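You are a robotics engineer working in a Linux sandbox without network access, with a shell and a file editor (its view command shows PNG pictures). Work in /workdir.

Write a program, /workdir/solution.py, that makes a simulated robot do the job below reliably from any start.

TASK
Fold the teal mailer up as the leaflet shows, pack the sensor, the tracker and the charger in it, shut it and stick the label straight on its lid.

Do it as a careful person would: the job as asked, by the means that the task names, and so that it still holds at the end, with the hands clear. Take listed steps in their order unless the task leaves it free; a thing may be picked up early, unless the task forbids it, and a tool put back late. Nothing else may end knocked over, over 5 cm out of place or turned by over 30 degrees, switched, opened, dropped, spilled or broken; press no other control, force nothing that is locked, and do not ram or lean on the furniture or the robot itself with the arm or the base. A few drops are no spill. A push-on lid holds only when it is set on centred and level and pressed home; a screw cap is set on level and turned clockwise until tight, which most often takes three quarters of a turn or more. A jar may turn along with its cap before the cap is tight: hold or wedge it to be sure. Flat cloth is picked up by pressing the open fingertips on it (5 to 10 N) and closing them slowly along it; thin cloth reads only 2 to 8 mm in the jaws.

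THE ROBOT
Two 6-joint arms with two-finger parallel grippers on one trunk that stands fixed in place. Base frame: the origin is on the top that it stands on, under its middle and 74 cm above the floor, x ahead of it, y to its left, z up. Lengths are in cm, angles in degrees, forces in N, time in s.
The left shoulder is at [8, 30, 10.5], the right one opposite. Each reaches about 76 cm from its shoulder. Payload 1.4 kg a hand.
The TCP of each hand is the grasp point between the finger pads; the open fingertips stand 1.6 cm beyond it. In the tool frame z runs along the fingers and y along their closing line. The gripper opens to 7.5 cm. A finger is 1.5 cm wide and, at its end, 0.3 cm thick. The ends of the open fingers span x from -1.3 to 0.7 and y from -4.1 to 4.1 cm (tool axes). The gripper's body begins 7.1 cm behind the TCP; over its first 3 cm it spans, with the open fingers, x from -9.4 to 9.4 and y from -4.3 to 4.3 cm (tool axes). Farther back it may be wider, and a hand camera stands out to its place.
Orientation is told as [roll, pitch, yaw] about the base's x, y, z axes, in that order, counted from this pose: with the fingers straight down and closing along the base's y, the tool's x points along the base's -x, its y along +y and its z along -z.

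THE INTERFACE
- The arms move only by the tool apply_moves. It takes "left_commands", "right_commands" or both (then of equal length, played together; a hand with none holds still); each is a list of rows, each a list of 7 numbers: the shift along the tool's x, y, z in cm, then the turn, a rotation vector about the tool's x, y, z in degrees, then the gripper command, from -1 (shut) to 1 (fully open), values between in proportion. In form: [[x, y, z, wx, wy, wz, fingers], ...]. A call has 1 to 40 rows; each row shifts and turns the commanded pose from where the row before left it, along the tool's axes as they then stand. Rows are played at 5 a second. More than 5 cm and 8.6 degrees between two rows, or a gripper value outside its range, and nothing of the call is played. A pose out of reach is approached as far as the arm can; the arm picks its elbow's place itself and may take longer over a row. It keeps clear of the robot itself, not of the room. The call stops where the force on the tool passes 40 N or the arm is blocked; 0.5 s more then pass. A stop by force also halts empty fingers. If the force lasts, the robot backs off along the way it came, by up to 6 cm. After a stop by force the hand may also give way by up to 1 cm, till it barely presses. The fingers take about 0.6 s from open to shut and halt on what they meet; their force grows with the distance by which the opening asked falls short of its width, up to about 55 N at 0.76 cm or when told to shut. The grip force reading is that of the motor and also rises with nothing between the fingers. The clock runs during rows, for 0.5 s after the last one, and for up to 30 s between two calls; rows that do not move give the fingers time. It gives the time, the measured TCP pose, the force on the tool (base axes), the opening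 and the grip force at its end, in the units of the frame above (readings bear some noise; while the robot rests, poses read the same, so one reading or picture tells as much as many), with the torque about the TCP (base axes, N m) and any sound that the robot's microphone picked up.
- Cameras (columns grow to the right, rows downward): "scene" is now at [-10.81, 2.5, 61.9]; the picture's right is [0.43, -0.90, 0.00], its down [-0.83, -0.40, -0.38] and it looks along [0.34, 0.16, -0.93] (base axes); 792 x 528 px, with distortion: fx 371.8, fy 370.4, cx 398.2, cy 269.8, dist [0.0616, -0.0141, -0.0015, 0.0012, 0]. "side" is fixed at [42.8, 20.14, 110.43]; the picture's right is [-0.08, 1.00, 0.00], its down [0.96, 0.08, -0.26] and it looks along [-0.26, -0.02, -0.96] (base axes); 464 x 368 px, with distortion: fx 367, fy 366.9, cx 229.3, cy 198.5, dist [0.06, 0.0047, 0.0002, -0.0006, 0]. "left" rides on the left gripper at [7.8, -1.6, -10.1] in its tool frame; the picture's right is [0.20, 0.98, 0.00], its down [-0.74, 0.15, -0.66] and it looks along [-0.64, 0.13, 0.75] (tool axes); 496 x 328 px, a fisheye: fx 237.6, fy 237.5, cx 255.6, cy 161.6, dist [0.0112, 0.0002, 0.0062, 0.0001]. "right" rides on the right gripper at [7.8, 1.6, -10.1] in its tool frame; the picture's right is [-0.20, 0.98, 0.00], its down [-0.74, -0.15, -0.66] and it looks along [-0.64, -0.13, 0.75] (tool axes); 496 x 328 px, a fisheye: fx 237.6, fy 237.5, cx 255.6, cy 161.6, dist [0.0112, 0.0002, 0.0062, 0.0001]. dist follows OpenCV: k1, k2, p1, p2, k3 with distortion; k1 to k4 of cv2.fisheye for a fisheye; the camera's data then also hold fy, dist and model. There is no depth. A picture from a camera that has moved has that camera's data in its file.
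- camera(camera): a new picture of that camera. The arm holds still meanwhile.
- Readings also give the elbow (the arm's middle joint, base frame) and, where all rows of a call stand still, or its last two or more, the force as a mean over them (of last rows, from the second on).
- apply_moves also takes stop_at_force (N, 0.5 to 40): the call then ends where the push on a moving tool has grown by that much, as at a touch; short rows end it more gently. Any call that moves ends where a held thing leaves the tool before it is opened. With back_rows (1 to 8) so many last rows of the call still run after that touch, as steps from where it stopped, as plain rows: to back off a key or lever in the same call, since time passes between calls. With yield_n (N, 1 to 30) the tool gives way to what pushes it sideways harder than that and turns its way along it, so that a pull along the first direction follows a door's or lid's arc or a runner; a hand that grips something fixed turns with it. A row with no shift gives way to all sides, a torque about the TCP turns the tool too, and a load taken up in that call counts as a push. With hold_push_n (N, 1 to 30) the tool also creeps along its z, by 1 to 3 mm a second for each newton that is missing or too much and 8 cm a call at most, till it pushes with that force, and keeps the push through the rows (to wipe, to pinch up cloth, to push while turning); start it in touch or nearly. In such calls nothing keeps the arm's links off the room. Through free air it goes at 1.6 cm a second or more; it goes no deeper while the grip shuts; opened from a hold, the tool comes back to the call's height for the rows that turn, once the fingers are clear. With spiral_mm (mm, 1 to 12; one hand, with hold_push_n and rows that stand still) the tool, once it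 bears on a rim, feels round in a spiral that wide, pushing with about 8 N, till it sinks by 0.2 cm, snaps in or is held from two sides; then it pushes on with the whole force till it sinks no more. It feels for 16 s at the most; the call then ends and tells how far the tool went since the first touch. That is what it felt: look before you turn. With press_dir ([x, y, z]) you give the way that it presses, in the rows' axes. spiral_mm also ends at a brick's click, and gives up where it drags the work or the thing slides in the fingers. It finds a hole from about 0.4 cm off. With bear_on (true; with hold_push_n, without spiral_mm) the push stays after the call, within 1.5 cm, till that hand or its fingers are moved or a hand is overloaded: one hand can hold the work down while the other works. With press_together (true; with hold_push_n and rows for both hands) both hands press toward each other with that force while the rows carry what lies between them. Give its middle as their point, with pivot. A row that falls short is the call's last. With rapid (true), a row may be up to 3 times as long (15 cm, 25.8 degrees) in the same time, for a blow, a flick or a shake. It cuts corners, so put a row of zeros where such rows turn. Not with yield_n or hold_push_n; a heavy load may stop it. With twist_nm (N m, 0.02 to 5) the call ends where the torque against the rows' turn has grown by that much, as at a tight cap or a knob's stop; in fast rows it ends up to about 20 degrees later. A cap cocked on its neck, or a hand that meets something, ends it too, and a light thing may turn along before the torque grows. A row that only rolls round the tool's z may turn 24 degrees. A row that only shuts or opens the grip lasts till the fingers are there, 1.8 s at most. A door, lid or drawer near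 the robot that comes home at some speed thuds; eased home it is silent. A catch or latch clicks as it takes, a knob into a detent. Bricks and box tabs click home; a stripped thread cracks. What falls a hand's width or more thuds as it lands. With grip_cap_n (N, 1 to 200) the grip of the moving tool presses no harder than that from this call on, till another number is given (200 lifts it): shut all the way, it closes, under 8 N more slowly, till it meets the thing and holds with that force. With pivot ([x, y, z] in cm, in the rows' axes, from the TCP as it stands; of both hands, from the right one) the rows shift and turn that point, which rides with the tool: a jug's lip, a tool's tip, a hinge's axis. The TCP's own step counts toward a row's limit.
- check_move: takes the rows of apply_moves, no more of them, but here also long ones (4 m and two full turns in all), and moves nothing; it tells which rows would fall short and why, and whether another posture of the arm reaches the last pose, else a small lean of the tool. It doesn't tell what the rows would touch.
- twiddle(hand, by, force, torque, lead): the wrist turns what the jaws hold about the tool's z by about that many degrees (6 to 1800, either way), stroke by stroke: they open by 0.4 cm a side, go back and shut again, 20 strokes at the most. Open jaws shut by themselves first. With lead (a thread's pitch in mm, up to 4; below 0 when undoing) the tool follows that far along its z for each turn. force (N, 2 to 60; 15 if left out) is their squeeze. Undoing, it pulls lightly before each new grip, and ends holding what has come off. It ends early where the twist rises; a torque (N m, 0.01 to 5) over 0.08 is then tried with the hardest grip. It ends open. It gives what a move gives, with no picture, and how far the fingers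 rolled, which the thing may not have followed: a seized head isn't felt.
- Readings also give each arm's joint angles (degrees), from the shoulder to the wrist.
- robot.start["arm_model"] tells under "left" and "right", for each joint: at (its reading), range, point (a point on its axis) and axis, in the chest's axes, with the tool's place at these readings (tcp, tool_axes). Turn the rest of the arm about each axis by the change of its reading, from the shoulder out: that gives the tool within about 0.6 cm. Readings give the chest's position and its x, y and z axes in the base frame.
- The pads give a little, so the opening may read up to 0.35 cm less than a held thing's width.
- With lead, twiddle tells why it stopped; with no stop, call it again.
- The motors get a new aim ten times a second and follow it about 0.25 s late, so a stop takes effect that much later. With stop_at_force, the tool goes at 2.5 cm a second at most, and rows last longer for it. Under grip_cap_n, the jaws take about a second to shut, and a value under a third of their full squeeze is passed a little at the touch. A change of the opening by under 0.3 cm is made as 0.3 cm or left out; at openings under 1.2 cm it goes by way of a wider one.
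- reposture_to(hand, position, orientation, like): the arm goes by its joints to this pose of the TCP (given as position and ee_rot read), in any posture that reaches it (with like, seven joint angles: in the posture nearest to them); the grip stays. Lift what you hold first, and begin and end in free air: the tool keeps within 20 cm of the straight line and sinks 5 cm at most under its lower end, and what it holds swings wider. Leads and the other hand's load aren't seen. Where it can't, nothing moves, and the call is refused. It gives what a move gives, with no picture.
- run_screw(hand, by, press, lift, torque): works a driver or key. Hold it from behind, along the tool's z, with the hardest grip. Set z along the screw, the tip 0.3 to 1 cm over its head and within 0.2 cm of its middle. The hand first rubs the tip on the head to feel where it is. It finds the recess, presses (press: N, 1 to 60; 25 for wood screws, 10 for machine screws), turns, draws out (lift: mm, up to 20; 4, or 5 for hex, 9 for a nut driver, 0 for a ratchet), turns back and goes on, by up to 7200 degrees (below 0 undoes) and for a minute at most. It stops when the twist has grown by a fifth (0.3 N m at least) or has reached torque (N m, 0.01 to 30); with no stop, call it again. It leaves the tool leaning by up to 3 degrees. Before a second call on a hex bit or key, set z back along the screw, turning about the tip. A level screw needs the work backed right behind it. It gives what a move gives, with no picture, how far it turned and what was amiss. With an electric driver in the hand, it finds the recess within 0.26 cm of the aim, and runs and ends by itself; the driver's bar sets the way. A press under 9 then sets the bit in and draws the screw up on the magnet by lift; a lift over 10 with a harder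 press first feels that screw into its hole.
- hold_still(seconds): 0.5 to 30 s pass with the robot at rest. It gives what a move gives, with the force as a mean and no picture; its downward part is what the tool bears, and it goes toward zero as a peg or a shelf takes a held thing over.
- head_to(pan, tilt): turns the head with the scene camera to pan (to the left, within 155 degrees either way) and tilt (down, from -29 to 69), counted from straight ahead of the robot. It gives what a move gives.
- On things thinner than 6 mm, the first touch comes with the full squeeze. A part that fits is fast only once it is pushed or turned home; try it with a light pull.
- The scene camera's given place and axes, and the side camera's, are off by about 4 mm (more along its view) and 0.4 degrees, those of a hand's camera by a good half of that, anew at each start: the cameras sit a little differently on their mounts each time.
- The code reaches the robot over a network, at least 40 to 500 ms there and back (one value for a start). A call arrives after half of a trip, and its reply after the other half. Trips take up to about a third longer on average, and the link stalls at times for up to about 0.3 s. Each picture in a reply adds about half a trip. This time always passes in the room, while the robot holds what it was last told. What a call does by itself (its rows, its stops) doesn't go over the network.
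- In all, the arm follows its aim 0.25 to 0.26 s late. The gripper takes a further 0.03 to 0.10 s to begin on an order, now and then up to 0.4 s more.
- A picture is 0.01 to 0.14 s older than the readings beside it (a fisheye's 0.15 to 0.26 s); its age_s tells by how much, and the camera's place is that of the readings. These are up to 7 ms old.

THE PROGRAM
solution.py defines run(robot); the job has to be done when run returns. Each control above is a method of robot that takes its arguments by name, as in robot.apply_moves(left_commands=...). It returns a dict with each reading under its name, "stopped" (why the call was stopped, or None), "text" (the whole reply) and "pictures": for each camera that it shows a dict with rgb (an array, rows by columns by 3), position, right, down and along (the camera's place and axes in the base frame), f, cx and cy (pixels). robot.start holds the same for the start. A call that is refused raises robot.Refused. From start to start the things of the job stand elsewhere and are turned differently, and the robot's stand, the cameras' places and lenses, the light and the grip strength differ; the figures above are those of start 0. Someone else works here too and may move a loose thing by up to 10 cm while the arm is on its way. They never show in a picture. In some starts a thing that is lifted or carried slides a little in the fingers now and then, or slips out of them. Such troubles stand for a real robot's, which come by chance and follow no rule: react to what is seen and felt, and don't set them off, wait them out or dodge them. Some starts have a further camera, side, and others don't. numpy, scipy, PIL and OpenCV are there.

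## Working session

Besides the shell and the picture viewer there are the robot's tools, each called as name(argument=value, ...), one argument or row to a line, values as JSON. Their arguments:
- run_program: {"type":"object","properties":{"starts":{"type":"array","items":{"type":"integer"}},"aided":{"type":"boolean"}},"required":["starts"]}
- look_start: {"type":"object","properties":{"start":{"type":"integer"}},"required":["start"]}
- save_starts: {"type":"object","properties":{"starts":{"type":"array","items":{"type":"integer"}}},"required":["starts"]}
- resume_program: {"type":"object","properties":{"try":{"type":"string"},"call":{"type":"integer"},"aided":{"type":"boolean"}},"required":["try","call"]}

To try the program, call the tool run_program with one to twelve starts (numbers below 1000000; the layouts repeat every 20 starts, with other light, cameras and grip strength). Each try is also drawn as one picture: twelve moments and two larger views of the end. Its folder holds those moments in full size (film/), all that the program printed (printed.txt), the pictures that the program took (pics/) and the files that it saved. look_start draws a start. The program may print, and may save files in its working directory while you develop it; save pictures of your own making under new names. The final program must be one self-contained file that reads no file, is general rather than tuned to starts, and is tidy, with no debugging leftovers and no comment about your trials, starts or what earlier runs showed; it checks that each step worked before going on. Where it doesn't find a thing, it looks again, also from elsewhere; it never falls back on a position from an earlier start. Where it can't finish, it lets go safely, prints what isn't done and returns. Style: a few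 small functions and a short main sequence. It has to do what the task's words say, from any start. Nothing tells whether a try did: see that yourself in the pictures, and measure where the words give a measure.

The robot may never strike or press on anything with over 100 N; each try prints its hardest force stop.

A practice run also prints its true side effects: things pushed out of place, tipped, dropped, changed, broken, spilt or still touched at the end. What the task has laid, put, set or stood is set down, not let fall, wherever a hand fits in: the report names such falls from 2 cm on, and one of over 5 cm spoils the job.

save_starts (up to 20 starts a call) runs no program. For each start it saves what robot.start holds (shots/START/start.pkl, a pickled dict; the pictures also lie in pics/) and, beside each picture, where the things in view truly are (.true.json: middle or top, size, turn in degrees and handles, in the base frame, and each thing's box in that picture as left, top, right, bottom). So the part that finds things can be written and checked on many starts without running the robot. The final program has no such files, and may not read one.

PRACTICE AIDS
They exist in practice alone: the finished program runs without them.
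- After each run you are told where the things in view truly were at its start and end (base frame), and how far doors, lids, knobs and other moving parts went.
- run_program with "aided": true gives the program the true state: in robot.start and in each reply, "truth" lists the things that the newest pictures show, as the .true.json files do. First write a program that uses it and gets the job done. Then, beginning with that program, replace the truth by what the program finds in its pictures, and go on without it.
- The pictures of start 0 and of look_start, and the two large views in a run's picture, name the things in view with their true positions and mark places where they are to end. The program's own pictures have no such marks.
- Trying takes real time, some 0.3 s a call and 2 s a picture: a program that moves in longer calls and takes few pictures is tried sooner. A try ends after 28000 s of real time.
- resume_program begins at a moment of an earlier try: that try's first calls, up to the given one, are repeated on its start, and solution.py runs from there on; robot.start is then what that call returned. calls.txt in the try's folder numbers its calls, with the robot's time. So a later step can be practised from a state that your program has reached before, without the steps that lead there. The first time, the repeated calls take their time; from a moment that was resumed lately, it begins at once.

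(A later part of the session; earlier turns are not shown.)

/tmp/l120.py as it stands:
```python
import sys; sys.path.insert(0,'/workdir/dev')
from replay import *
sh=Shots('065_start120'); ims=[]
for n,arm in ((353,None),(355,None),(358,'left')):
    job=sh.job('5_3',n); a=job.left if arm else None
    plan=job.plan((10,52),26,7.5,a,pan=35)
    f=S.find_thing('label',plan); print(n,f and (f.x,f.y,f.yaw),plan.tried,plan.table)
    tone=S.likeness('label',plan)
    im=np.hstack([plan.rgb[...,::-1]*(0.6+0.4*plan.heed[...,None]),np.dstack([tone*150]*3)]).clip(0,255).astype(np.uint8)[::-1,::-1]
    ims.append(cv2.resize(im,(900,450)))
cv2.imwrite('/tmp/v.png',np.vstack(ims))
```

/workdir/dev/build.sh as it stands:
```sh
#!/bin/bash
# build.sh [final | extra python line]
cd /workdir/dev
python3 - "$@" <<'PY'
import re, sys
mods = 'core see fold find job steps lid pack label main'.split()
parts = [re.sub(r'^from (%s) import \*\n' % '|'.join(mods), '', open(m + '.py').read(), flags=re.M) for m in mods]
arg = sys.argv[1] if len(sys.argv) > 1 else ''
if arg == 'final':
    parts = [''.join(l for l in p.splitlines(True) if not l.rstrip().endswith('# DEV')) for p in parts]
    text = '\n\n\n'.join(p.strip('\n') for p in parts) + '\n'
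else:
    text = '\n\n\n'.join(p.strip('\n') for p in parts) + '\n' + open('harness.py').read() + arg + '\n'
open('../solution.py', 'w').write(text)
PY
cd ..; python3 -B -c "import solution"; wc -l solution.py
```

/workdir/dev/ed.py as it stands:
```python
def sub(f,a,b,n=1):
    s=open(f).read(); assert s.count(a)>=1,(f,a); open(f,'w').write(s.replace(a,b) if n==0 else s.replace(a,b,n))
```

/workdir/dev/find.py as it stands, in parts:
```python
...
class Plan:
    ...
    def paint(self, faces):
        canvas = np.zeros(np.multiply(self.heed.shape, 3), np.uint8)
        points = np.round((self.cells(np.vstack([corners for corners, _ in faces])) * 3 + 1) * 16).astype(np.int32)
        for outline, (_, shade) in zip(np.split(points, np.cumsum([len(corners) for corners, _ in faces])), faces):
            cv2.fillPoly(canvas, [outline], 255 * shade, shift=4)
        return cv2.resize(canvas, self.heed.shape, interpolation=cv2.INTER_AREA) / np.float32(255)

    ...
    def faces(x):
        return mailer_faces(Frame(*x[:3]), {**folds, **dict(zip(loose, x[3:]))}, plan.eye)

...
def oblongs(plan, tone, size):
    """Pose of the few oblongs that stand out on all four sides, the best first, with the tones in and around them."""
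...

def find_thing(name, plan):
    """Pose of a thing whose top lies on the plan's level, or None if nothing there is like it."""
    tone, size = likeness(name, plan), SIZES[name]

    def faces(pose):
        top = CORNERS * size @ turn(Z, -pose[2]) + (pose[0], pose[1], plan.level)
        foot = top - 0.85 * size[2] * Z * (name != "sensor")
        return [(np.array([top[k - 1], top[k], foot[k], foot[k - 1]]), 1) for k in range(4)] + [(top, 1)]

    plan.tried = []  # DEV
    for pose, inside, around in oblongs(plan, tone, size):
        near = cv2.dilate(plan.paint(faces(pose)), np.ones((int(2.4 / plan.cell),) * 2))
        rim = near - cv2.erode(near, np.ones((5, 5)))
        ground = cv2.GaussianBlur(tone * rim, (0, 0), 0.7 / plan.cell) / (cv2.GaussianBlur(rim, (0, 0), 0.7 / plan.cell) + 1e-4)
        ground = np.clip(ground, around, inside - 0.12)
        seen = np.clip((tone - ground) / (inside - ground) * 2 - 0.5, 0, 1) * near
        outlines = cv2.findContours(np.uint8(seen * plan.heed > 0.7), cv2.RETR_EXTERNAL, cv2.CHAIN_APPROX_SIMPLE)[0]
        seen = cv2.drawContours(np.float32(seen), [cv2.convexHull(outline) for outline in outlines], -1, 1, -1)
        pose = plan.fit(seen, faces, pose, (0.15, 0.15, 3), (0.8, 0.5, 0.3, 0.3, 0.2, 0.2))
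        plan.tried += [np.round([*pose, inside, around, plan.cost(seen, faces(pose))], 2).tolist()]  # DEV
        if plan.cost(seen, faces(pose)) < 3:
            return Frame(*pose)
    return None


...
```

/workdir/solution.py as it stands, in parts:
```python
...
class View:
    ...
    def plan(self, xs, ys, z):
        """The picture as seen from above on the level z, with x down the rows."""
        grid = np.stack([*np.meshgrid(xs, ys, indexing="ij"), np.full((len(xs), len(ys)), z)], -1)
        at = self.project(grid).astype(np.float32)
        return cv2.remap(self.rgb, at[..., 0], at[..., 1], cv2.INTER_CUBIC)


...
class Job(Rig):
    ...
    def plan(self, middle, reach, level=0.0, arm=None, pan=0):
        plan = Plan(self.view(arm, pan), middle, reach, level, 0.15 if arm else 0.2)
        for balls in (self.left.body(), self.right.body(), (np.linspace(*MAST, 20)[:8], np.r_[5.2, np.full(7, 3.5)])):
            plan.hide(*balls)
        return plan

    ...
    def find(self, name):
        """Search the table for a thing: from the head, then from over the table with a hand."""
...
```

```bash
cd /workdir/dev; cat > /tmp/e.py <<'E'
from ed import sub
sub('find.py','''foot = top - 0.85 * size[2] * Z * (name != "sensor")''','''foot = top - {"tracker": 0.55, "charger": 0.85}.get(name, 0) * size[2] * Z''')
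sub('find.py','''    for pose, inside, around in oblongs(plan, tone, size):
        near = cv2.dilate(plan.paint(faces(pose)), np.ones((int(2.4 / plan.cell),) * 2))
        rim = near - cv2.erode(near, np.ones((5, 5)))
        ground = cv2.GaussianBlur(tone * rim, (0, 0), 0.7 / plan.cell) / (cv2.GaussianBlur(rim, (0, 0), 0.7 / plan.cell) + 1e-4)
        ground = np.clip(ground, around, inside - 0.12)
        seen = np.clip((tone - ground) / (inside - ground) * 2 - 0.5, 0, 1) * near
        outlines = cv2.findContours(np.uint8(seen * plan.heed > 0.7), cv2.RETR_EXTERNAL, cv2.CHAIN_APPROX_SIMPLE)[0]
        seen = cv2.drawContours(np.float32(seen), [cv2.convexHull(outline) for outline in outlines], -1, 1, -1)
''','''    for pose, inside, around in oblongs(plan, tone, size):
        seen = silhouette(plan, tone, plan.paint(faces(pose)), inside, around)
''')
sub('find.py','''def find_thing(name, plan):''','''def silhouette(plan, tone, shape, inside, around):
    """What stands out, near a shape, from the ground that lies beside it."""
    near = cv2.dilate(shape, np.ones((int(2.4 / plan.cell),) * 2))
    rim = near - cv2.erode(near, np.ones((5, 5)))
    total, weight = (cv2.GaussianBlur(layer, (0, 0), 0.7 / plan.cell) for layer in (tone * rim, rim))
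    ground = np.clip(total / (weight + 1e-4), around, inside - 0.12)
    seen = np.clip((tone - ground) / (inside - ground) * 2 - 0.5, 0, 1) * near
    outlines = cv2.findContours(np.uint8(seen * plan.heed > 0.7), cv2.RETR_EXTERNAL, cv2.CHAIN_APPROX_SIMPLE)[0]
    return cv2.drawContours(np.float32(seen), [cv2.convexHull(outline) for outline in outlines], -1, 1, -1)


def find_thing(name, plan):''')
E
PYTHONPATH=. python3 /tmp/e.py; ./build.sh; python3 /tmp/l120.py; cp ../solution.py old/sol066.py
```

```text
1858 solution.py
353 (np.float64(14.187324861585246), np.float64(58.0637496117263), np.float64(161.5643216041714)) [[14.19, 58.06, 161.56, 1.22, 0.62, 0.45]] [208. 202. 193.]
355 (np.float64(14.172887281007698), np.float64(58.080744834992146), np.float64(160.9552172889435)) [[14.17, 58.08, 160.96, 1.22, 0.62, 0.68]] [208. 202. 192.]
358 None [[13.29, 58.15, 163.67, 1.29, 0.73, 9.49], [-1.9, 50.15, 76.54, 0.97, 0.69, 24.31]] [197. 197. 187.]
```

run_program(
  starts=[120,125,126,127,128,129,130,131,132,133,134,135],
  aided=true,
)

```text
start 120: the program ran to its end; ended at 1165 s after 517 calls; force stops 0; side effects: none; picture: runs/066_start120/film.png
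truly, at the start (base frame, cm): teal mailer middle [22.6, 16.8, 0.2], turned 100.0 degrees; sensor middle [25.2, -16.8, 0.9], turned 68.0 degrees; teal mailer inside top [22.2, 16.7, 0.3], turned 100.0 degrees; tracker middle [16.4, -14.7, 0.9], turned 64.0 degrees; charger middle [8.1, -13.4, 0.9], turned 76.0 degrees; label middle [14.0, 58.0, 7.5], turned 71.0 degrees; teal mailer right front ear middle [29.2, 30.0, 0.2], turned to -0.0 degrees (shut 90.0, open 0.0); teal mailer front wall middle [31.3, 18.2, 0.2], turned to 0.0 degrees (shut 90.0, open 0.0); teal mailer right outer wall middle [20.5, 29.6, 0.2], turned to -0.0 degrees (shut 90.0, open 0.0); teal mailer right wall top middle [19.9, 33.0, 0.2], turned to 0.0 degrees (shut 90.0, open 0.0); teal mailer right inner wall middle [19.3, 36.4, 0.2], turned to 0.0 degrees (shut 90.0, open 0.0); teal mailer left front ear middle [33.2, 6.4, 0.2], turned to -0.0 degrees (shut 90.0, open 0.0); teal mailer right back ear middle [12.1, 27.1, 0.2], turned to 0.0 degrees (shut 90.0, open 0.0); teal mailer back wall middle [13.9, 15.3, 0.2], turned to -0.0 degrees (shut 90.0, open 0.0); teal mailer left outer wall middle [24.8, 3.9, 0.2], turned to -0.0 degrees (shut 90.0, open 0.0); teal mailer left inner wall middle [26.0, -2.9, 0.2], turned to 0.0 degrees (shut 90.0, open 0.0)
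truly, at the end (base frame, cm): teal mailer middle [25.6, -5.6, 0.2], turned 36.0 degrees; sensor middle [29.6, -1.7, 1.2], turned -54.0 degrees; teal mailer inside top [25.4, -5.3, 0.3], turned 36.0 degrees; charger middle [20.6, -7.7, 1.2], turned 126.0 degrees; label middle [27.3, -4.3, 6.4], turned -145.0 degrees; teal mailer left front ear middle [19.8, -13.7, 3.2], turned to 89.5 degrees (shut 90.0, open 0.0); teal mailer front wall middle [29.0, -10.2, 3.3], turned to 89.5 degrees (shut 90.0, open 0.0); teal mailer tuck flap middle [28.8, -10.0, 3.2], turned to 88.1 degrees (shut 90.0, open 0.0); teal mailer left wall top middle [17.9, -11.2, 6.5], turned to 86.5 degrees (shut 90.0, open 0.0); teal mailer left lid wing middle [18.5, -10.6, 3.9], turned to 89.1 degrees (shut 90.0, open 0.0); teal mailer left outer wall middle [17.6, -11.4, 3.3], turned to 89.6 degrees (shut 90.0, open 0.0); teal mailer left inner wall middle [18.2, -10.9, 3.4], turned to 92.8 degrees (shut 90.0, open 0.0); teal mailer lid middle [25.6, -5.6, 6.2], turned to 91.5 degrees (shut 90.0, open 0.0); teal mailer left back ear middle [16.1, -8.6, 3.1], turned to 89.5 degrees (shut 90.0, open 0.0); teal mailer right back ear middle [31.6, 2.5, 3.1], turned to 89.5 degrees (shut 90.0, open 0.0); teal mailer right front ear middle [35.2, -2.6, 3.2], turned to 89.5 degrees (shut 90.0, open 0.0)
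truly, parts that move: teal mailer right front ear turns from 90 (shut) to 0 (open) degrees: -0 at the start, -70.9 to 157.2 on the way, 89.5 at the end; teal mailer front wall turns from 90 (shut) to 0 (open) degrees: 0 at the start, 0 to 158.8 on the way, 89.5 at the end; teal mailer right outer wall turns from 90 (shut) to 0 (open) degrees: -0 at the start, -0.4 to 90.5 on the way, 89.6 at the end; teal mailer right wall top turns from 90 (shut) to 0 (open) degrees: 0 at the start, 0 to 98.7 on the way, 85 at the end; teal mailer right inner wall turns from 90 (shut) to 0 (open) degrees: 0 at the start, 0 to 110.8 on the way, 94.4 at the end; teal mailer left front ear turns from 90 (shut) to 0 (open) degrees: -0 at the start, -70.9 to 156.2 on the way, 89.5 at the end; teal mailer right back ear turns from 90 (shut) to 0 (open) degrees: 0 at the start, -76 to 157.3 on the way, 89.5 at the end; teal mailer back wall turns from 90 (shut) to 0 (open) degrees: -0 at the start, -0 to 160.4 on the way, 90.9 at the end

start 125: the program ran to its end; ended at 1122 s after 504 calls; force stops 0; side effects: none; picture: runs/066_start125/film.png
truly, at the start (base frame, cm): teal mailer middle [20.9, 21.1, 0.2], turned 89.0 degrees; sensor middle [22.9, -8.3, 0.9], turned 99.0 degrees; teal mailer inside top [20.5, 21.1, 0.3], turned 89.0 degrees; tracker middle [13.7, -9.1, 0.9], turned 117.0 degrees; charger middle [3.3, -13.0, 0.9], turned 123.0 degrees; label middle [5.5, 50.1, 7.5], turned 108.0 degrees; teal mailer right front ear middle [29.7, 33.0, 0.2], turned to -0.0 degrees (shut 90.0, open 0.0); teal mailer front wall middle [29.6, 21.0, 0.2], turned to 0.0 degrees (shut 90.0, open 0.0); teal mailer right outer wall middle [21.0, 34.1, 0.2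], turned to -0.0 degrees (shut 90.0, open 0.0); teal mailer right wall top middle [21.1, 37.6, 0.2], turned to 0.0 degrees (shut 90.0, open 0.0); teal mailer right inner wall middle [21.1, 41.1, 0.2], turned to 0.0 degrees (shut 90.0, open 0.0); teal mailer left front ear middle [29.4, 9.1, 0.2], turned to -0.0 degrees (shut 90.0, open 0.0); teal mailer right back ear middle [12.3, 33.2, 0.2], turned to 0.0 degrees (shut 90.0, open 0.0); teal mailer left outer wall middle [20.7, 8.1, 0.2], turned to -0.0 degrees (shut 90.0, open 0.0); teal mailer back wall middle [12.1, 21.2, 0.2], turned to -0.0 degrees (shut 90.0, open 0.0); teal mailer left wall top middle [20.7, 4.7, 0.2], turned to 0.0 degrees (shut 90.0, open 0.0)
truly, at the end (base frame, cm): teal mailer middle [26.1, -5.5, 0.2], turned 34.0 degrees; sensor middle [30.2, -2.0, 1.2], turned 124.0 degrees; teal mailer inside top [25.8, -5.2, 0.3], turned 34.0 degrees; charger middle [21.5, -8.3, 1.2], turned 125.0 degrees; label middle [26.6, -4.7, 6.4], turned -148.0 degrees; teal mailer front wall middle [29.2, -10.2, 3.3], turned to 89.5 degrees (shut 90.0, open 0.0); teal mailer left front ear middle [20.0, -13.5, 3.2], turned to 89.5 degrees (shut 90.0, open 0.0); teal mailer tuck flap middle [29.1, -10.0, 3.2], turned to 88.1 degrees (shut 90.0, open 0.0); teal mailer left wall top middle [18.2, -10.8, 6.5], turned to 88.0 degrees (shut 90.0, open 0.0); teal mailer left lid wing middle [18.8, -10.3, 3.9], turned to 89.1 degrees (shut 90.0, open 0.0); teal mailer left outer wall middle [17.9, -11.0, 3.3], turned to 89.6 degrees (shut 90.0, open 0.0); teal mailer left inner wall middle [18.5, -10.6, 3.4], turned to 91.4 degrees (shut 90.0, open 0.0); teal mailer lid middle [26.0, -5.5, 6.2], turned to 91.5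 degrees (shut 90.0, open 0.0); teal mailer left back ear middle [16.4, -8.3, 3.1], turned to 89.5 degrees (shut 90.0, open 0.0); teal mailer right front ear middle [35.7, -2.8, 3.2], turned to 89.5 degrees (shut 90.0, open 0.0); teal mailer right back ear middle [32.2, 2.4, 3.1], turned to 89.5 degrees (shut 90.0, open 0.0)
truly, parts that move: teal mailer right front ear turns from 90 (shut) to 0 (open) degrees: -0 at the start, -75 to 157 on the way, 89.5 at the end; teal mailer front wall turns from 90 (shut) to 0 (open) degrees: 0 at the start, -3.1 to 160.1 on the way, 89.5 at the end; teal mailer right outer wall turns from 90 (shut) to 0 (open) degrees: -0 at the start, -0.4 to 90.5 on the way, 89.6 at the end; teal mailer right wall top turns from 90 (shut) to 0 (open) degrees: 0 at the start, 0 to 98.5 on the way, 84.4 at the end; teal mailer right inner wall turns from 90 (shut) to 0 (open) degrees: 0 at the start, 0 to 111.7 on the way, 94.9 at the end; teal mailer left front ear turns from 90 (shut) to 0 (open) degrees: -0 at the start, -75 to 156.6 on the way, 89.5 at the end; teal mailer right back ear turns from 90 (shut) to 0 (open) degrees: 0 at the start, -76.2 to 157.2 on the way, 89.5 at the end; teal mailer left outer wall turns from 90 (shut) to 0 (open) degrees: -0 at the start, -0.1 to 90.5 on the way, 89.6 at the end

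start 126: the program ran to its end; ended at 1192 s after 532 calls; force stops 0; side effects: none; picture: runs/066_start126/film.png
truly, at the start (base frame, cm): teal mailer middle [23.1, 20.3, 0.2], turned 111.0 degrees; sensor middle [22.5, -16.7, 0.9], turned 109.0 degrees; teal mailer inside top [22.7, 20.2, 0.3], turned 111.0 degrees; tracker middle [13.1, -9.2, 0.9], turned 58.0 degrees; charger middle [4.2, -13.1, 0.9], turned 77.0 degrees; label middle [13.8, 54.4, 7.5], turned 126.0 degrees; teal mailer front wall middle [31.2, 23.6, 0.2], turned to 0.0 degrees (shut 90.0, open 0.0); teal mailer right front ear middle [26.7, 34.7, 0.2], turned to -0.0 degrees (shut 90.0, open 0.0); teal mailer left front ear middle [35.5, 12.4, 0.2], turned to -0.0 degrees (shut 90.0, open 0.0); teal mailer right outer wall middle [18.3, 32.4, 0.2], turned to -0.0 degrees (shut 90.0, open 0.0); teal mailer right wall top middle [17.0, 35.7, 0.2], turned to 0.0 degrees (shut 90.0, open 0.0); teal mailer left outer wall middle [27.8, 8.2, 0.2], turned to -0.0 degrees (shut 90.0, open 0.0); teal mailer right inner wall middle [15.8, 38.9, 0.2], turned to 0.0 degrees (shut 90.0, open 0.0); teal mailer left wall top middle [29.1, 5.0, 0.2], turned to 0.0 degrees (shut 90.0, open 0.0); teal mailer back wall middle [14.9, 17.1, 0.2], turned to -0.0 degrees (shut 90.0, open 0.0); teal mailer left inner wall middle [30.3, 1.8, 0.2], turned to 0.0 degrees (shut 90.0, open 0.0)
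truly, at the end (base frame, cm): teal mailer middle [25.8, -5.8, 0.2], turned 33.0 degrees; sensor middle [30.3, -2.0, 1.2], turned -57.0 degrees; teal mailer inside top [25.6, -5.4, 0.3], turned 33.0 degrees; charger middle [21.2, -7.8, 1.2], turned 122.0 degrees; label middle [27.5, -4.8, 6.4], turned -146.0 degrees; teal mailer front wall middle [28.9, -10.5, 3.3], turned to 89.4 degrees (shut 90.0, open 0.0); teal mailer tuck flap middle [28.7, -10.3, 3.2], turned to 88.1 degrees (shut 90.0, open 0.0); teal mailer left front ear middle [19.5, -13.6, 3.2], turned to 89.5 degrees (shut 90.0, open 0.0); teal mailer left wall top middle [17.8, -11.0, 6.5], turned to 87.8 degrees (shut 90.0, open 0.0); teal mailer left lid wing middle [18.4, -10.4, 3.9], turned to 90.1 degrees (shut 90.0, open 0.0); teal mailer left inner wall middle [18.1, -10.8, 3.4], turned to 91.5 degrees (shut 90.0, open 0.0); teal mailer left outer wall middle [17.5, -11.1, 3.3], turned to 89.6 degrees (shut 90.0, open 0.0); teal mailer lid middle [25.8, -5.7, 6.2], turned to 91.5 degrees (shut 90.0, open 0.0); label feeder middle [10.5, 52.1, 3.8], turned 126.0 degrees; teal mailer left back ear middle [16.1, -8.4, 3.1], turned to 89.5 degrees (shut 90.0, open 0.0); teal mailer right front ear middle [35.5, -3.2, 3.2], turned to 89.5 degrees (shut 90.0, open 0.0)
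truly, parts that move: teal mailer front wall turns from 90 (shut) to 0 (open) degrees: 0 at the start, 0 to 159.7 on the way, 89.4 at the end; teal mailer right front ear turns from 90 (shut) to 0 (open) degrees: -0 at the start, -73.9 to 156.4 on the way, 89.5 at the end; teal mailer left front ear turns from 90 (shut) to 0 (open) degrees: -0 at the start, -73.9 to 156.8 on the way, 89.5 at the end; teal mailer right outer wall turns from 90 (shut) to 0 (open) degrees: -0 at the start, -0.5 to 90.5 on the way, 89.6 at the end; teal mailer right wall top turns from 90 (shut) to 0 (open) degrees: 0 at the start, 0 to 98.5 on the way, 82.5 at the end; teal mailer left outer wall turns from 90 (shut) to 0 (open) degrees: -0 at the start, -0.1 to 90.5 on the way, 89.6 at the end; teal mailer right inner wall turns from 90 (shut) to 0 (open) degrees: 0 at the start, 0 to 110.7 on the way, 96.8 at the end; teal mailer left wall top turns from 90 (shut) to 0 (open) degrees: 0 at the start, 0 to 99.1 on the way, 87.8 at the end

start 127: the program ran to its end; ended at 1105 s after 521 calls; force stops 0; side effects: none; picture: runs/066_start127/film.png
truly, at the start (base frame, cm): teal mailer middle [17.1, 16.6, 0.2], turned 87.0 degrees; sensor middle [26.5, -7.6, 0.9], turned 92.0 degrees; teal mailer inside top [16.7, 16.6, 0.3], turned 87.0 degrees; tracker middle [15.0, -15.1, 0.9], turned 79.0 degrees; charger middle [0.7, -12.3, 0.9], turned 131.0 degrees; label middle [10.2, 59.8, 7.5], turned 126.0 degrees; teal mailer right front ear middle [26.5, 28.0, 0.2], turned to -0.0 degrees (shut 90.0, open 0.0); teal mailer front wall middle [25.9, 16.0, 0.2], turned to 0.0 degrees (shut 90.0, open 0.0); teal mailer right outer wall middle [17.9, 29.5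, 0.2], turned to -0.0 degrees (shut 90.0, open 0.0); teal mailer right wall top middle [18.1, 33.0, 0.2], turned to 0.0 degrees (shut 90.0, open 0.0); teal mailer right inner wall middle [18.3, 36.4, 0.2], turned to 0.0 degrees (shut 90.0, open 0.0); teal mailer left front ear middle [25.1, 4.1, 0.2], turned to -0.0 degrees (shut 90.0, open 0.0); teal mailer right back ear middle [9.2, 29.0, 0.2], turned to 0.0 degrees (shut 90.0, open 0.0); teal mailer back wall middle [8.3, 17.1, 0.2], turned to -0.0 degrees (shut 90.0, open 0.0); teal mailer left outer wall middle [16.4, 3.6, 0.2], turned to -0.0 degrees (shut 90.0, open 0.0); teal mailer left inner wall middle [16.0, -3.3, 0.2], turned to 0.0 degrees (shut 90.0, open 0.0)
truly, at the end (base frame, cm): teal mailer middle [25.5, -5.6, 0.2], turned 36.0 degrees; sensor middle [29.8, -1.8, 1.2], turned -54.0 degrees; teal mailer inside top [25.3, -5.3, 0.3], turned 36.0 degrees; charger middle [20.8, -7.9, 1.2], turned 126.0 degrees; label middle [26.3, -4.3, 6.4], turned -145.0 degrees; teal mailer left front ear middle [19.7, -13.8, 3.2], turned to 89.5 degrees (shut 90.0, open 0.0); teal mailer front wall middle [28.9, -10.2, 3.3], turned to 89.4 degrees (shut 90.0, open 0.0); teal mailer tuck flap middle [28.7, -10.0, 3.2], turned to 88.1 degrees (shut 90.0, open 0.0); teal mailer left wall top middle [17.8, -11.3, 6.5], turned to 85.1 degrees (shut 90.0, open 0.0); teal mailer left lid wing middle [18.5, -10.7, 3.9], turned to 90.7 degrees (shut 90.0, open 0.0); teal mailer left outer wall middle [17.6, -11.5, 3.3], turned to 89.6 degrees (shut 90.0, open 0.0); teal mailer left inner wall middle [18.1, -11.1, 3.4], turned to 94.2 degrees (shut 90.0, open 0.0); teal mailer lid middle [25.5, -5.6, 6.2], turned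 to 91.4 degrees (shut 90.0, open 0.0); teal mailer left back ear middle [16.0, -8.8, 3.1], turned to 89.5 degrees (shut 90.0, open 0.0); teal mailer right front ear middle [35.0, -2.6, 3.2], turned to 89.5 degrees (shut 90.0, open 0.0); teal mailer right back ear middle [31.3, 2.5, 3.1], turned to 89.5 degrees (shut 90.0, open 0.0)
truly, parts that move: teal mailer right front ear turns from 90 (shut) to 0 (open) degrees: -0 at the start, -69.9 to 156.2 on the way, 89.5 at the end; teal mailer front wall turns from 90 (shut) to 0 (open) degrees: 0 at the start, 0 to 158.5 on the way, 89.4 at the end; teal mailer right outer wall turns from 90 (shut) to 0 (open) degrees: -0 at the start, -0.7 to 90.5 on the way, 89.6 at the end; teal mailer right wall top turns from 90 (shut) to 0 (open) degrees: 0 at the start, 0 to 98.6 on the way, 85.3 at the end; teal mailer right inner wall turns from 90 (shut) to 0 (open) degrees: 0 at the start, 0 to 100.6 on the way, 94 at the end; teal mailer left front ear turns from 90 (shut) to 0 (open) degrees: -0 at the start, -69.9 to 155.6 on the way, 89.5 at the end; teal mailer right back ear turns from 90 (shut) to 0 (open) degrees: 0 at the start, -75.6 to 158.1 on the way, 89.5 at the end; teal mailer back wall turns from 90 (shut) to 0 (open) degrees: -0 at the start, -0.3 to 160.2 on the way, 91 at the end

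start 128: the program ran to its end; ended at 935 s after 418 calls; force stops 0; side effects: none; picture: runs/066_start128/film.png
truly, at the start (base frame, cm): teal mailer middle [24.9, 21.1, 0.2], turned 95.0 degrees; sensor middle [23.3, -8.0, 0.9], turned 101.0 degrees; teal mailer inside top [24.5, 21.0, 0.3], turned 95.0 degrees; tracker middle [14.2, -15.3, 0.9], turned 48.0 degrees; charger middle [13.4, -0.5, 0.9], turned 131.0 degrees; label middle [3.2, 50.4, 7.5], turned 85.0 degrees; teal mailer right front ear middle [32.5, 33.8, 0.2], turned to -0.0 degrees (shut 90.0, open 0.0); teal mailer front wall middle [33.7, 21.8, 0.2], turned to -0.0 degrees (shut 90.0, open 0.0); teal mailer right outer wall middle [23.8, 34.0, 0.2], turned to -0.0 degrees (shut 90.0, open 0.0); teal mailer right wall top middle [23.5, 37.5, 0.2], turned to 0.0 degrees (shut 90.0, open 0.0); teal mailer left front ear middle [34.6, 9.9, 0.2], turned to -0.0 degrees (shut 90.0, open 0.0); teal mailer right inner wall middle [23.2, 40.9, 0.2], turned to 0.0 degrees (shut 90.0, open 0.0); teal mailer right back ear middle [15.3, 32.3, 0.2], turned to 0.0 degrees (shut 90.0, open 0.0); teal mailer left outer wall middle [26.1, 8.1, 0.2], turned to -0.0 degrees (shut 90.0, open 0.0); teal mailer back wall middle [16.1, 20.3, 0.2], turned to -0.0 degrees (shut 90.0, open 0.0); teal mailer left wall top middle [26.4, 4.7, 0.2], turned to 0.0 degrees (shut 90.0, open 0.0)
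truly, at the end (base frame, cm): teal mailer middle [26.1, -5.9, 0.2], turned 34.0 degrees; sensor middle [16.8, -31.9, 0.9], turned -89.0 degrees; teal mailer inside top [25.8, -5.5, 0.3], turned 34.0 degrees; tracker middle [30.2, -35.1, 0.9], turned -1.0 degrees; charger middle [29.4, -28.1, 0.9], turned -1.0 degrees; label middle [3.2, 50.4, 7.5], turned 85.0 degrees; teal mailer front wall middle [29.3, -10.5, 3.3], turned to 90.3 degrees (shut 90.0, open 0.0); teal mailer left front ear middle [20.0, -13.8, 3.2], turned to 89.5 degrees (shut 90.0, open 0.0); teal mailer left wall top middle [18.2, -11.3, 6.5], turned to 86.3 degrees (shut 90.0, open 0.0); teal mailer right lid wing middle [29.1, 5.1, 12.2], turned to 90.5 degrees (shut 90.0, open 0.0); teal mailer left inner wall middle [18.5, -11.0, 3.4], turned to 93.0 degrees (shut 90.0, open 0.0); teal mailer left outer wall middle [17.9, -11.4, 3.3], turned to 89.6 degrees (shut 90.0, open 0.0); teal mailer left back ear middle [16.4, -8.7, 3.2], turned to 89.5 degrees (shut 90.0, open 0.0); teal mailer tuck flap middle [19.9, 3.2, 17.3], turned to 73.2 degrees (shut 90.0, open 0.0); teal mailer right front ear middle [35.7, -3.1, 3.2], turned to 89.5 degrees (shut 90.0, open 0.0); teal mailer right back ear middle [32.1, 2.1, 3.2], turned to 89.5 degrees (shut 90.0, open 0.0)
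truly, parts that move: teal mailer right front ear turns from 90 (shut) to 0 (open) degrees: -0 at the start, -59.2 to 156.3 on the way, 89.5 at the end; teal mailer front wall turns from 90 (shut) to 0 (open) degrees: -0 at the start, -0 to 155.2 on the way, 90.3 at the end; teal mailer right outer wall turns from 90 (shut) to 0 (open) degrees: -0 at the start, -0.8 to 90.5 on the way, 89.6 at the end; teal mailer right wall top turns from 90 (shut) to 0 (open) degrees: 0 at the start, 0 to 98.3 on the way, 86 at the end; teal mailer left front ear turns from 90 (shut) to 0 (open) degrees: -0 at the start, -59.2 to 157.5 on the way, 89.5 at the end; teal mailer right inner wall turns from 90 (shut) to 0 (open) degrees: 0 at the start, 0 to 109.3 on the way, 93.3 at the end; teal mailer right back ear turns from 90 (shut) to 0 (open) degrees: 0 at the start, -74.8 to 157.6 on the way, 89.5 at the end; teal mailer left outer wall turns from 90 (shut) to 0 (open) degrees: -0 at the start, -0.1 to 90.5 on the way, 89.6 at the end

start 129: the program ran to its end; ended at 1389 s after 523 calls; force stops 0; side effects: none; picture: runs/066_start129/film.png
truly, at the start (base frame, cm): teal mailer middle [20.6, 16.5, 0.2], turned 113.0 degrees; sensor middle [27.3, -13.9, 0.9], turned 128.0 degrees; teal mailer inside top [20.3, 16.4, 0.3], turned 113.0 degrees; tracker middle [17.7, -15.9, 0.9], turned 77.0 degrees; charger middle [3.1, -14.0, 0.9], turned 117.0 degrees; label middle [16.9, 51.1, 7.5], turned 88.0 degrees; teal mailer front wall middle [28.7, 19.9, 0.2], turned to 0.0 degrees (shut 90.0, open 0.0); teal mailer right front ear middle [24.0, 30.9, 0.2], turned to -0.0 degrees (shut 90.0, open 0.0); teal mailer left front ear middle [33.2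, 8.8, 0.2], turned to -0.0 degrees (shut 90.0, open 0.0); teal mailer right outer wall middle [15.6, 28.5, 0.2], turned to -0.0 degrees (shut 90.0, open 0.0); teal mailer left outer wall middle [25.6, 4.5, 0.2], turned to -0.0 degrees (shut 90.0, open 0.0); teal mailer left inner wall middle [28.3, -1.8, 0.2], turned to 0.0 degrees (shut 90.0, open 0.0); teal mailer left wall top middle [27.0, 1.3, 0.2], turned to 0.0 degrees (shut 90.0, open 0.0); teal mailer back wall middle [12.5, 13.1, 0.2], turned to -0.0 degrees (shut 90.0, open 0.0); teal mailer right back ear middle [8.0, 24.3, 0.2], turned to 0.0 degrees (shut 90.0, open 0.0); label feeder middle [12.8, 51.3, 3.8], turned 88.0 degrees
truly, at the end (base frame, cm): teal mailer middle [25.5, -5.6, 0.2], turned 35.0 degrees; sensor middle [29.6, -1.9, 1.2], turned -55.0 degrees; teal mailer inside top [25.3, -5.2, 0.3], turned 35.0 degrees; charger middle [20.6, -7.8, 1.2], turned 124.0 degrees; label middle [27.1, -4.6, 6.4], turned -145.0 degrees; teal mailer front wall middle [28.8, -10.2, 3.3], turned to 89.4 degrees (shut 90.0, open 0.0); teal mailer left front ear middle [19.6, -13.6, 3.2], turned to 89.5 degrees (shut 90.0, open 0.0); teal mailer tuck flap middle [28.6, -10.0, 3.2], turned to 88.1 degrees (shut 90.0, open 0.0); teal mailer left wall top middle [17.8, -11.1, 6.5], turned to 90.8 degrees (shut 90.0, open 0.0); label feeder middle [12.9, 51.3, 3.8], turned 88.0 degrees; teal mailer left lid wing middle [18.3, -10.5, 3.9], turned to 89.6 degrees (shut 90.0, open 0.0); teal mailer left outer wall middle [17.5, -11.2, 3.3], turned to 89.6 degrees (shut 90.0, open 0.0); teal mailer left inner wall middle [18.1, -10.8, 3.3], turned to 88.5 degrees (shut 90.0, open 0.0); teal mailer lid middle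 [25.5, -5.5, 6.2], turned to 91.5 degrees (shut 90.0, open 0.0); teal mailer right back ear middle [31.5, 2.4, 3.1], turned to 89.5 degrees (shut 90.0, open 0.0); teal mailer right front ear middle [35.1, -2.7, 3.2], turned to 89.5 degrees (shut 90.0, open 0.0)
truly, parts that move: teal mailer front wall turns from 90 (shut) to 0 (open) degrees: 0 at the start, 0 to 158 on the way, 89.4 at the end; teal mailer right front ear turns from 90 (shut) to 0 (open) degrees: -0 at the start, -68.5 to 156 on the way, 89.5 at the end; teal mailer left front ear turns from 90 (shut) to 0 (open) degrees: -0 at the start, -68.5 to 156.4 on the way, 89.5 at the end; teal mailer right outer wall turns from 90 (shut) to 0 (open) degrees: -0 at the start, -0.4 to 90.5 on the way, 89.6 at the end; teal mailer left outer wall turns from 90 (shut) to 0 (open) degrees: -0 at the start, -0.1 to 90.5 on the way, 89.6 at the end; teal mailer left inner wall turns from 90 (shut) to 0 (open) degrees: 0 at the start, -0.1 to 99.3 on the way, 88.5 at the end; teal mailer left wall top turns from 90 (shut) to 0 (open) degrees: 0 at the start, 0 to 98.7 on the way, 90.8 at the end; teal mailer back wall turns from 90 (shut) to 0 (open) degrees: -0 at the start, -0.1 to 159.7 on the way, 90.9 at the end

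start 130: the program ran to its end; ended at 1191 s after 517 calls; force stops 0; side effects: none; picture: runs/066_start130/film.png
truly, at the start (base frame, cm): teal mailer middle [23.6, 23.1, 0.2], turned 96.0 degrees; sensor middle [23.2, -17.6, 0.9], turned 116.0 degrees; teal mailer inside top [23.2, 23.0, 0.3], turned 96.0 degrees; tracker middle [14.3, -10.1, 0.9], turned 104.0 degrees; charger middle [3.5, -11.0, 0.9], turned 114.0 degrees; label middle [2.0, 48.1, 7.5], turned 85.0 degrees; teal mailer front wall middle [32.3, 24.0, 0.2], turned to 0.0 degrees (shut 90.0, open 0.0); teal mailer right front ear middle [30.9, 35.9, 0.2], turned to -0.0 degrees (shut 90.0, open 0.0); teal mailer left front ear middle [33.4, 12.0, 0.2], turned to -0.0 degrees (shut 90.0, open 0.0); teal mailer right outer wall middle [22.2, 36.0, 0.2], turned to -0.0 degrees (shut 90.0, open 0.0); teal mailer right wall top middle [21.8, 39.5, 0.2], turned to 0.0 degrees (shut 90.0, open 0.0); teal mailer right inner wall middle [21.5, 42.9, 0.2], turned to 0.0 degrees (shut 90.0, open 0.0); teal mailer left outer wall middle [24.9, 10.1, 0.2], turned to -0.0 degrees (shut 90.0, open 0.0); teal mailer back wall middle [14.8, 22.1, 0.2], turned to -0.0 degrees (shut 90.0, open 0.0); teal mailer right back ear middle [13.7, 34.1, 0.2], turned to 0.0 degrees (shut 90.0, open 0.0); teal mailer left wall top middle [25.3, 6.7, 0.2], turned to 0.0 degrees (shut 90.0, open 0.0)
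truly, at the end (base frame, cm): teal mailer middle [25.5, -5.4, 0.2], turned 36.0 degrees; sensor middle [29.6, -1.0, 1.2], turned 126.0 degrees; teal mailer inside top [25.2, -5.1, 0.3], turned 36.0 degrees; charger middle [20.7, -7.4, 1.2], turned 125.0 degrees; label middle [26.2, -3.9, 6.4], turned -144.0 degrees; teal mailer front wall middle [28.8, -10.1, 3.3], turned to 89.4 degrees (shut 90.0, open 0.0); teal mailer left front ear middle [19.6, -13.6, 3.2], turned to 89.5 degrees (shut 90.0, open 0.0); teal mailer tuck flap middle [28.6, -9.8, 3.2], turned to 88.2 degrees (shut 90.0, open 0.0); teal mailer left wall top middle [17.7, -11.0, 6.5], turned to 86.5 degrees (shut 90.0, open 0.0); teal mailer left lid wing middle [18.4, -10.4, 3.9], turned to 91.4 degrees (shut 90.0, open 0.0); teal mailer left outer wall middle [17.5, -11.2, 3.3], turned to 89.6 degrees (shut 90.0, open 0.0); teal mailer left inner wall middle [18.0, -10.8, 3.4], turned to 92.9 degrees (shut 90.0, open 0.0); teal mailer lid middle [25.4, -5.4, 6.2], turned to 91.3 degrees (shut 90.0, open 0.0); teal mailer left back ear middle [15.9, -8.5, 3.1], turned to 89.5 degrees (shut 90.0, open 0.0); teal mailer right back ear middle [31.4, 2.6, 3.1], turned to 89.5 degrees (shut 90.0, open 0.0); teal mailer right front ear middle [35.0, -2.5, 3.2], turned to 89.5 degrees (shut 90.0, open 0.0)
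truly, parts that move: teal mailer front wall turns from 90 (shut) to 0 (open) degrees: 0 at the start, 0 to 157.3 on the way, 89.4 at the end; teal mailer right front ear turns from 90 (shut) to 0 (open) degrees: -0 at the start, -66 to 156.2 on the way, 89.5 at the end; teal mailer left front ear turns from 90 (shut) to 0 (open) degrees: -0 at the start, -66 to 157.4 on the way, 89.5 at the end; teal mailer right outer wall turns from 90 (shut) to 0 (open) degrees: -0 at the start, -0.4 to 90.5 on the way, 89.6 at the end; teal mailer right wall top turns from 90 (shut) to 0 (open) degrees: 0 at the start, 0 to 97.8 on the way, 84.8 at the end; teal mailer right inner wall turns from 90 (shut) to 0 (open) degrees: 0 at the start, 0 to 99.1 on the way, 94.5 at the end; teal mailer left outer wall turns from 90 (shut) to 0 (open) degrees: -0 at the start, -0.1 to 90.5 on the way, 89.6 at the end; teal mailer back wall turns from 90 (shut) to 0 (open) degrees: -0 at the start, -0 to 159.8 on the way, 90.9 at the end

start 131: the program ran to its end; ended at 1440 s after 546 calls; force stops 0; side effects: none; picture: runs/066_start131/film.png
truly, at the start (base frame, cm): teal mailer middle [25.8, 9.1, 0.2], turned 92.0 degrees; sensor middle [24.7, -21.1, 0.9], turned 88.0 degrees; teal mailer inside top [25.4, 9.1, 0.3], turned 92.0 degrees; tracker middle [13.4, -19.8, 0.9], turned 118.0 degrees; charger middle [1.3, -14.4, 0.9], turned 87.0 degrees; label middle [13.2, 53.2, 7.5], turned 119.0 degrees; teal mailer right front ear middle [34.1, 21.3, 0.2], turned to -0.0 degrees (shut 90.0, open 0.0); teal mailer right inner wall middle [25.3, 29.0, 0.2], turned to 0.0 degrees (shut 90.0, open 0.0); teal mailer right wall top middle [25.4, 25.6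, 0.2], turned to 0.0 degrees (shut 90.0, open 0.0); teal mailer right outer wall middle [25.5, 22.1, 0.2], turned to -0.0 degrees (shut 90.0, open 0.0); teal mailer front wall middle [34.6, 9.3, 0.2], turned to -0.0 degrees (shut 90.0, open 0.0); teal mailer left inner wall middle [26.4, -10.8, 0.2], turned to 0.0 degrees (shut 90.0, open 0.0); teal mailer right back ear middle [16.8, 20.8, 0.2], turned to 0.0 degrees (shut 90.0, open 0.0); teal mailer left wall top middle [26.3, -7.4, 0.2], turned to 0.0 degrees (shut 90.0, open 0.0); teal mailer left front ear middle [34.8, -2.6, 0.2], turned to -0.0 degrees (shut 90.0, open 0.0); teal mailer left outer wall middle [26.2, -3.9, 0.2], turned to -0.0 degrees (shut 90.0, open 0.0)
truly, at the end (base frame, cm): teal mailer middle [25.9, -5.6, 0.2], turned 39.0 degrees; sensor middle [29.5, -1.9, 1.2], turned 129.0 degrees; teal mailer inside top [25.6, -5.2, 0.3], turned 39.0 degrees; charger middle [20.6, -8.1, 1.2], turned 125.0 degrees; label middle [27.7, -4.4, 6.4], turned -141.0 degrees; teal mailer left front ear middle [20.5, -14.0, 3.2], turned to 89.5 degrees (shut 90.0, open 0.0); teal mailer front wall middle [29.5, -10.0, 3.3], turned to 89.5 degrees (shut 90.0, open 0.0); teal mailer tuck flap middle [29.3, -9.7, 3.2], turned to 88.1 degrees (shut 90.0, open 0.0); teal mailer left wall top middle [18.5, -11.5, 6.5], turned to 89.0 degrees (shut 90.0, open 0.0); teal mailer left outer wall middle [18.2, -11.7, 3.3], turned to 89.6 degrees (shut 90.0, open 0.0); teal mailer left lid wing middle [19.0, -11.0, 3.9], turned to 89.1 degrees (shut 90.0, open 0.0); teal mailer left inner wall middle [18.8, -11.3, 3.4], turned to 90.4 degrees (shut 90.0, open 0.0); teal mailer lid middle [25.8, -5.5, 6.2], turned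 to 91.5 degrees (shut 90.0, open 0.0); label feeder middle [9.6, 51.2, 3.8], turned 119.0 degrees; teal mailer right back ear middle [31.3, 2.8, 3.1], turned to 89.5 degrees (shut 90.0, open 0.0); teal mailer right front ear middle [35.3, -2.0, 3.2], turned to 89.5 degrees (shut 90.0, open 0.0)
truly, parts that move: teal mailer right front ear turns from 90 (shut) to 0 (open) degrees: -0 at the start, -73.8 to 156.7 on the way, 89.5 at the end; teal mailer right inner wall turns from 90 (shut) to 0 (open) degrees: 0 at the start, 0 to 97.7 on the way, 93.3 at the end; teal mailer right wall top turns from 90 (shut) to 0 (open) degrees: 0 at the start, 0 to 98.5 on the way, 86 at the end; teal mailer right outer wall turns from 90 (shut) to 0 (open) degrees: -0 at the start, -0.2 to 90.5 on the way, 89.6 at the end; teal mailer front wall turns from 90 (shut) to 0 (open) degrees: -0 at the start, -2.9 to 159.7 on the way, 89.5 at the end; teal mailer left inner wall turns from 90 (shut) to 0 (open) degrees: 0 at the start, 0 to 95.7 on the way, 90.4 at the end; teal mailer right back ear turns from 90 (shut) to 0 (open) degrees: 0 at the start, -78.9 to 157 on the way, 89.5 at the end; teal mailer left wall top turns from 90 (shut) to 0 (open) degrees: 0 at the start, 0 to 99 on the way, 89 at the end

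start 132: the program ran to its end; ended at 1238 s after 546 calls; force stops 0; side effects: none; picture: runs/066_start132/film.png
truly, at the start (base frame, cm): teal mailer middle [21.9, 18.1, 0.2], turned 119.0 degrees; sensor middle [22.1, -15.2, 0.9], turned 74.0 degrees; teal mailer inside top [21.6, 17.9, 0.3], turned 119.0 degrees; tracker middle [13.0, -16.4, 0.9], turned 87.0 degrees; charger middle [3.3, -10.4, 0.9], turned 64.0 degrees; label middle [14.9, 51.8, 7.5], turned 59.0 degrees; teal mailer front wall middle [29.7, 22.2, 0.2], turned to 0.0 degrees (shut 90.0, open 0.0); teal mailer right front ear middle [23.8, 32.7, 0.2], turned to -0.0 degrees (shut 90.0, open 0.0); teal mailer left front ear middle [35.3, 11.7, 0.2], turned to -0.0 degrees (shut 90.0, open 0.0); teal mailer right outer wall middle [15.7, 29.5, 0.2], turned to -0.0 degrees (shut 90.0, open 0.0); teal mailer left outer wall middle [28.2, 6.6, 0.2], turned to -0.0 degrees (shut 90.0, open 0.0); teal mailer right wall top middle [14.1, 32.5, 0.2], turned to 0.0 degrees (shut 90.0, open 0.0); teal mailer left wall top middle [29.8, 3.6, 0.2], turned to 0.0 degrees (shut 90.0, open 0.0); teal mailer right inner wall middle [12.4, 35.6, 0.2], turned to 0.0 degrees (shut 90.0, open 0.0); teal mailer left inner wall middle [31.5, 0.6, 0.2], turned to 0.0 degrees (shut 90.0, open 0.0); teal mailer back wall middle [14.2, 13.8, 0.2], turned to -0.0 degrees (shut 90.0, open 0.0)
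truly, at the end (base frame, cm): teal mailer middle [25.9, -6.1, 0.2], turned 35.0 degrees; sensor middle [30.1, -2.1, 1.2], turned -56.0 degrees; teal mailer inside top [25.7, -5.7, 0.3], turned 35.0 degrees; charger middle [20.9, -8.0, 1.2], turned 124.0 degrees; label middle [27.5, -4.7, 6.4], turned -144.0 degrees; teal mailer front wall middle [29.2, -10.7, 3.3], turned to 89.5 degrees (shut 90.0, open 0.0); teal mailer left front ear middle [19.9, -14.1, 3.2], turned to 89.5 degrees (shut 90.0, open 0.0); teal mailer tuck flap middle [29.0, -10.5, 3.2], turned to 88.1 degrees (shut 90.0, open 0.0); teal mailer left wall top middle [18.1, -11.5, 6.5], turned to 87.5 degrees (shut 90.0, open 0.0); teal mailer left lid wing middle [18.7, -10.9, 3.9], turned to 91.1 degrees (shut 90.0, open 0.0); teal mailer left outer wall middle [17.8, -11.7, 3.3], turned to 89.6 degrees (shut 90.0, open 0.0); teal mailer left inner wall middle [18.4, -11.3, 3.4], turned to 91.8 degrees (shut 90.0, open 0.0); teal mailer lid middle [25.9, -6.0, 6.2], turned to 91.5 degrees (shut 90.0, open 0.0); label feeder middle [11.4, 53.9, 3.8], turned 59.0 degrees; teal mailer left back ear middle [16.3, -9.0, 3.1], turned to 89.5 degrees (shut 90.0, open 0.0); teal mailer right front ear middle [35.5, -3.2, 3.2], turned to 89.5 degrees (shut 90.0, open 0.0)
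truly, parts that move: teal mailer front wall turns from 90 (shut) to 0 (open) degrees: 0 at the start, 0 to 158.3 on the way, 89.5 at the end; teal mailer right front ear turns from 90 (shut) to 0 (open) degrees: -0 at the start, -69.3 to 155.8 on the way, 89.5 at the end; teal mailer left front ear turns from 90 (shut) to 0 (open) degrees: -0 at the start, -69.3 to 156.8 on the way, 89.5 at the end; teal mailer right outer wall turns from 90 (shut) to 0 (open) degrees: -0 at the start, -0.4 to 90.5 on the way, 89.6 at the end; teal mailer left outer wall turns from 90 (shut) to 0 (open) degrees: -0 at the start, -0.1 to 90.5 on the way, 89.6 at the end; teal mailer right wall top turns from 90 (shut) to 0 (open) degrees: 0 at the start, 0 to 97.8 on the way, 84.7 at the end; teal mailer left wall top turns from 90 (shut) to 0 (open) degrees: 0 at the start, 0 to 99 on the way, 87.5 at the end; teal mailer right inner wall turns from 90 (shut) to 0 (open) degrees: 0 at the start, 0 to 101.1 on the way, 94.7 at the end

start 133: the program ran to its end; ended at 1190 s after 517 calls; force stops 0; side effects: none; picture: runs/066_start133/film.png
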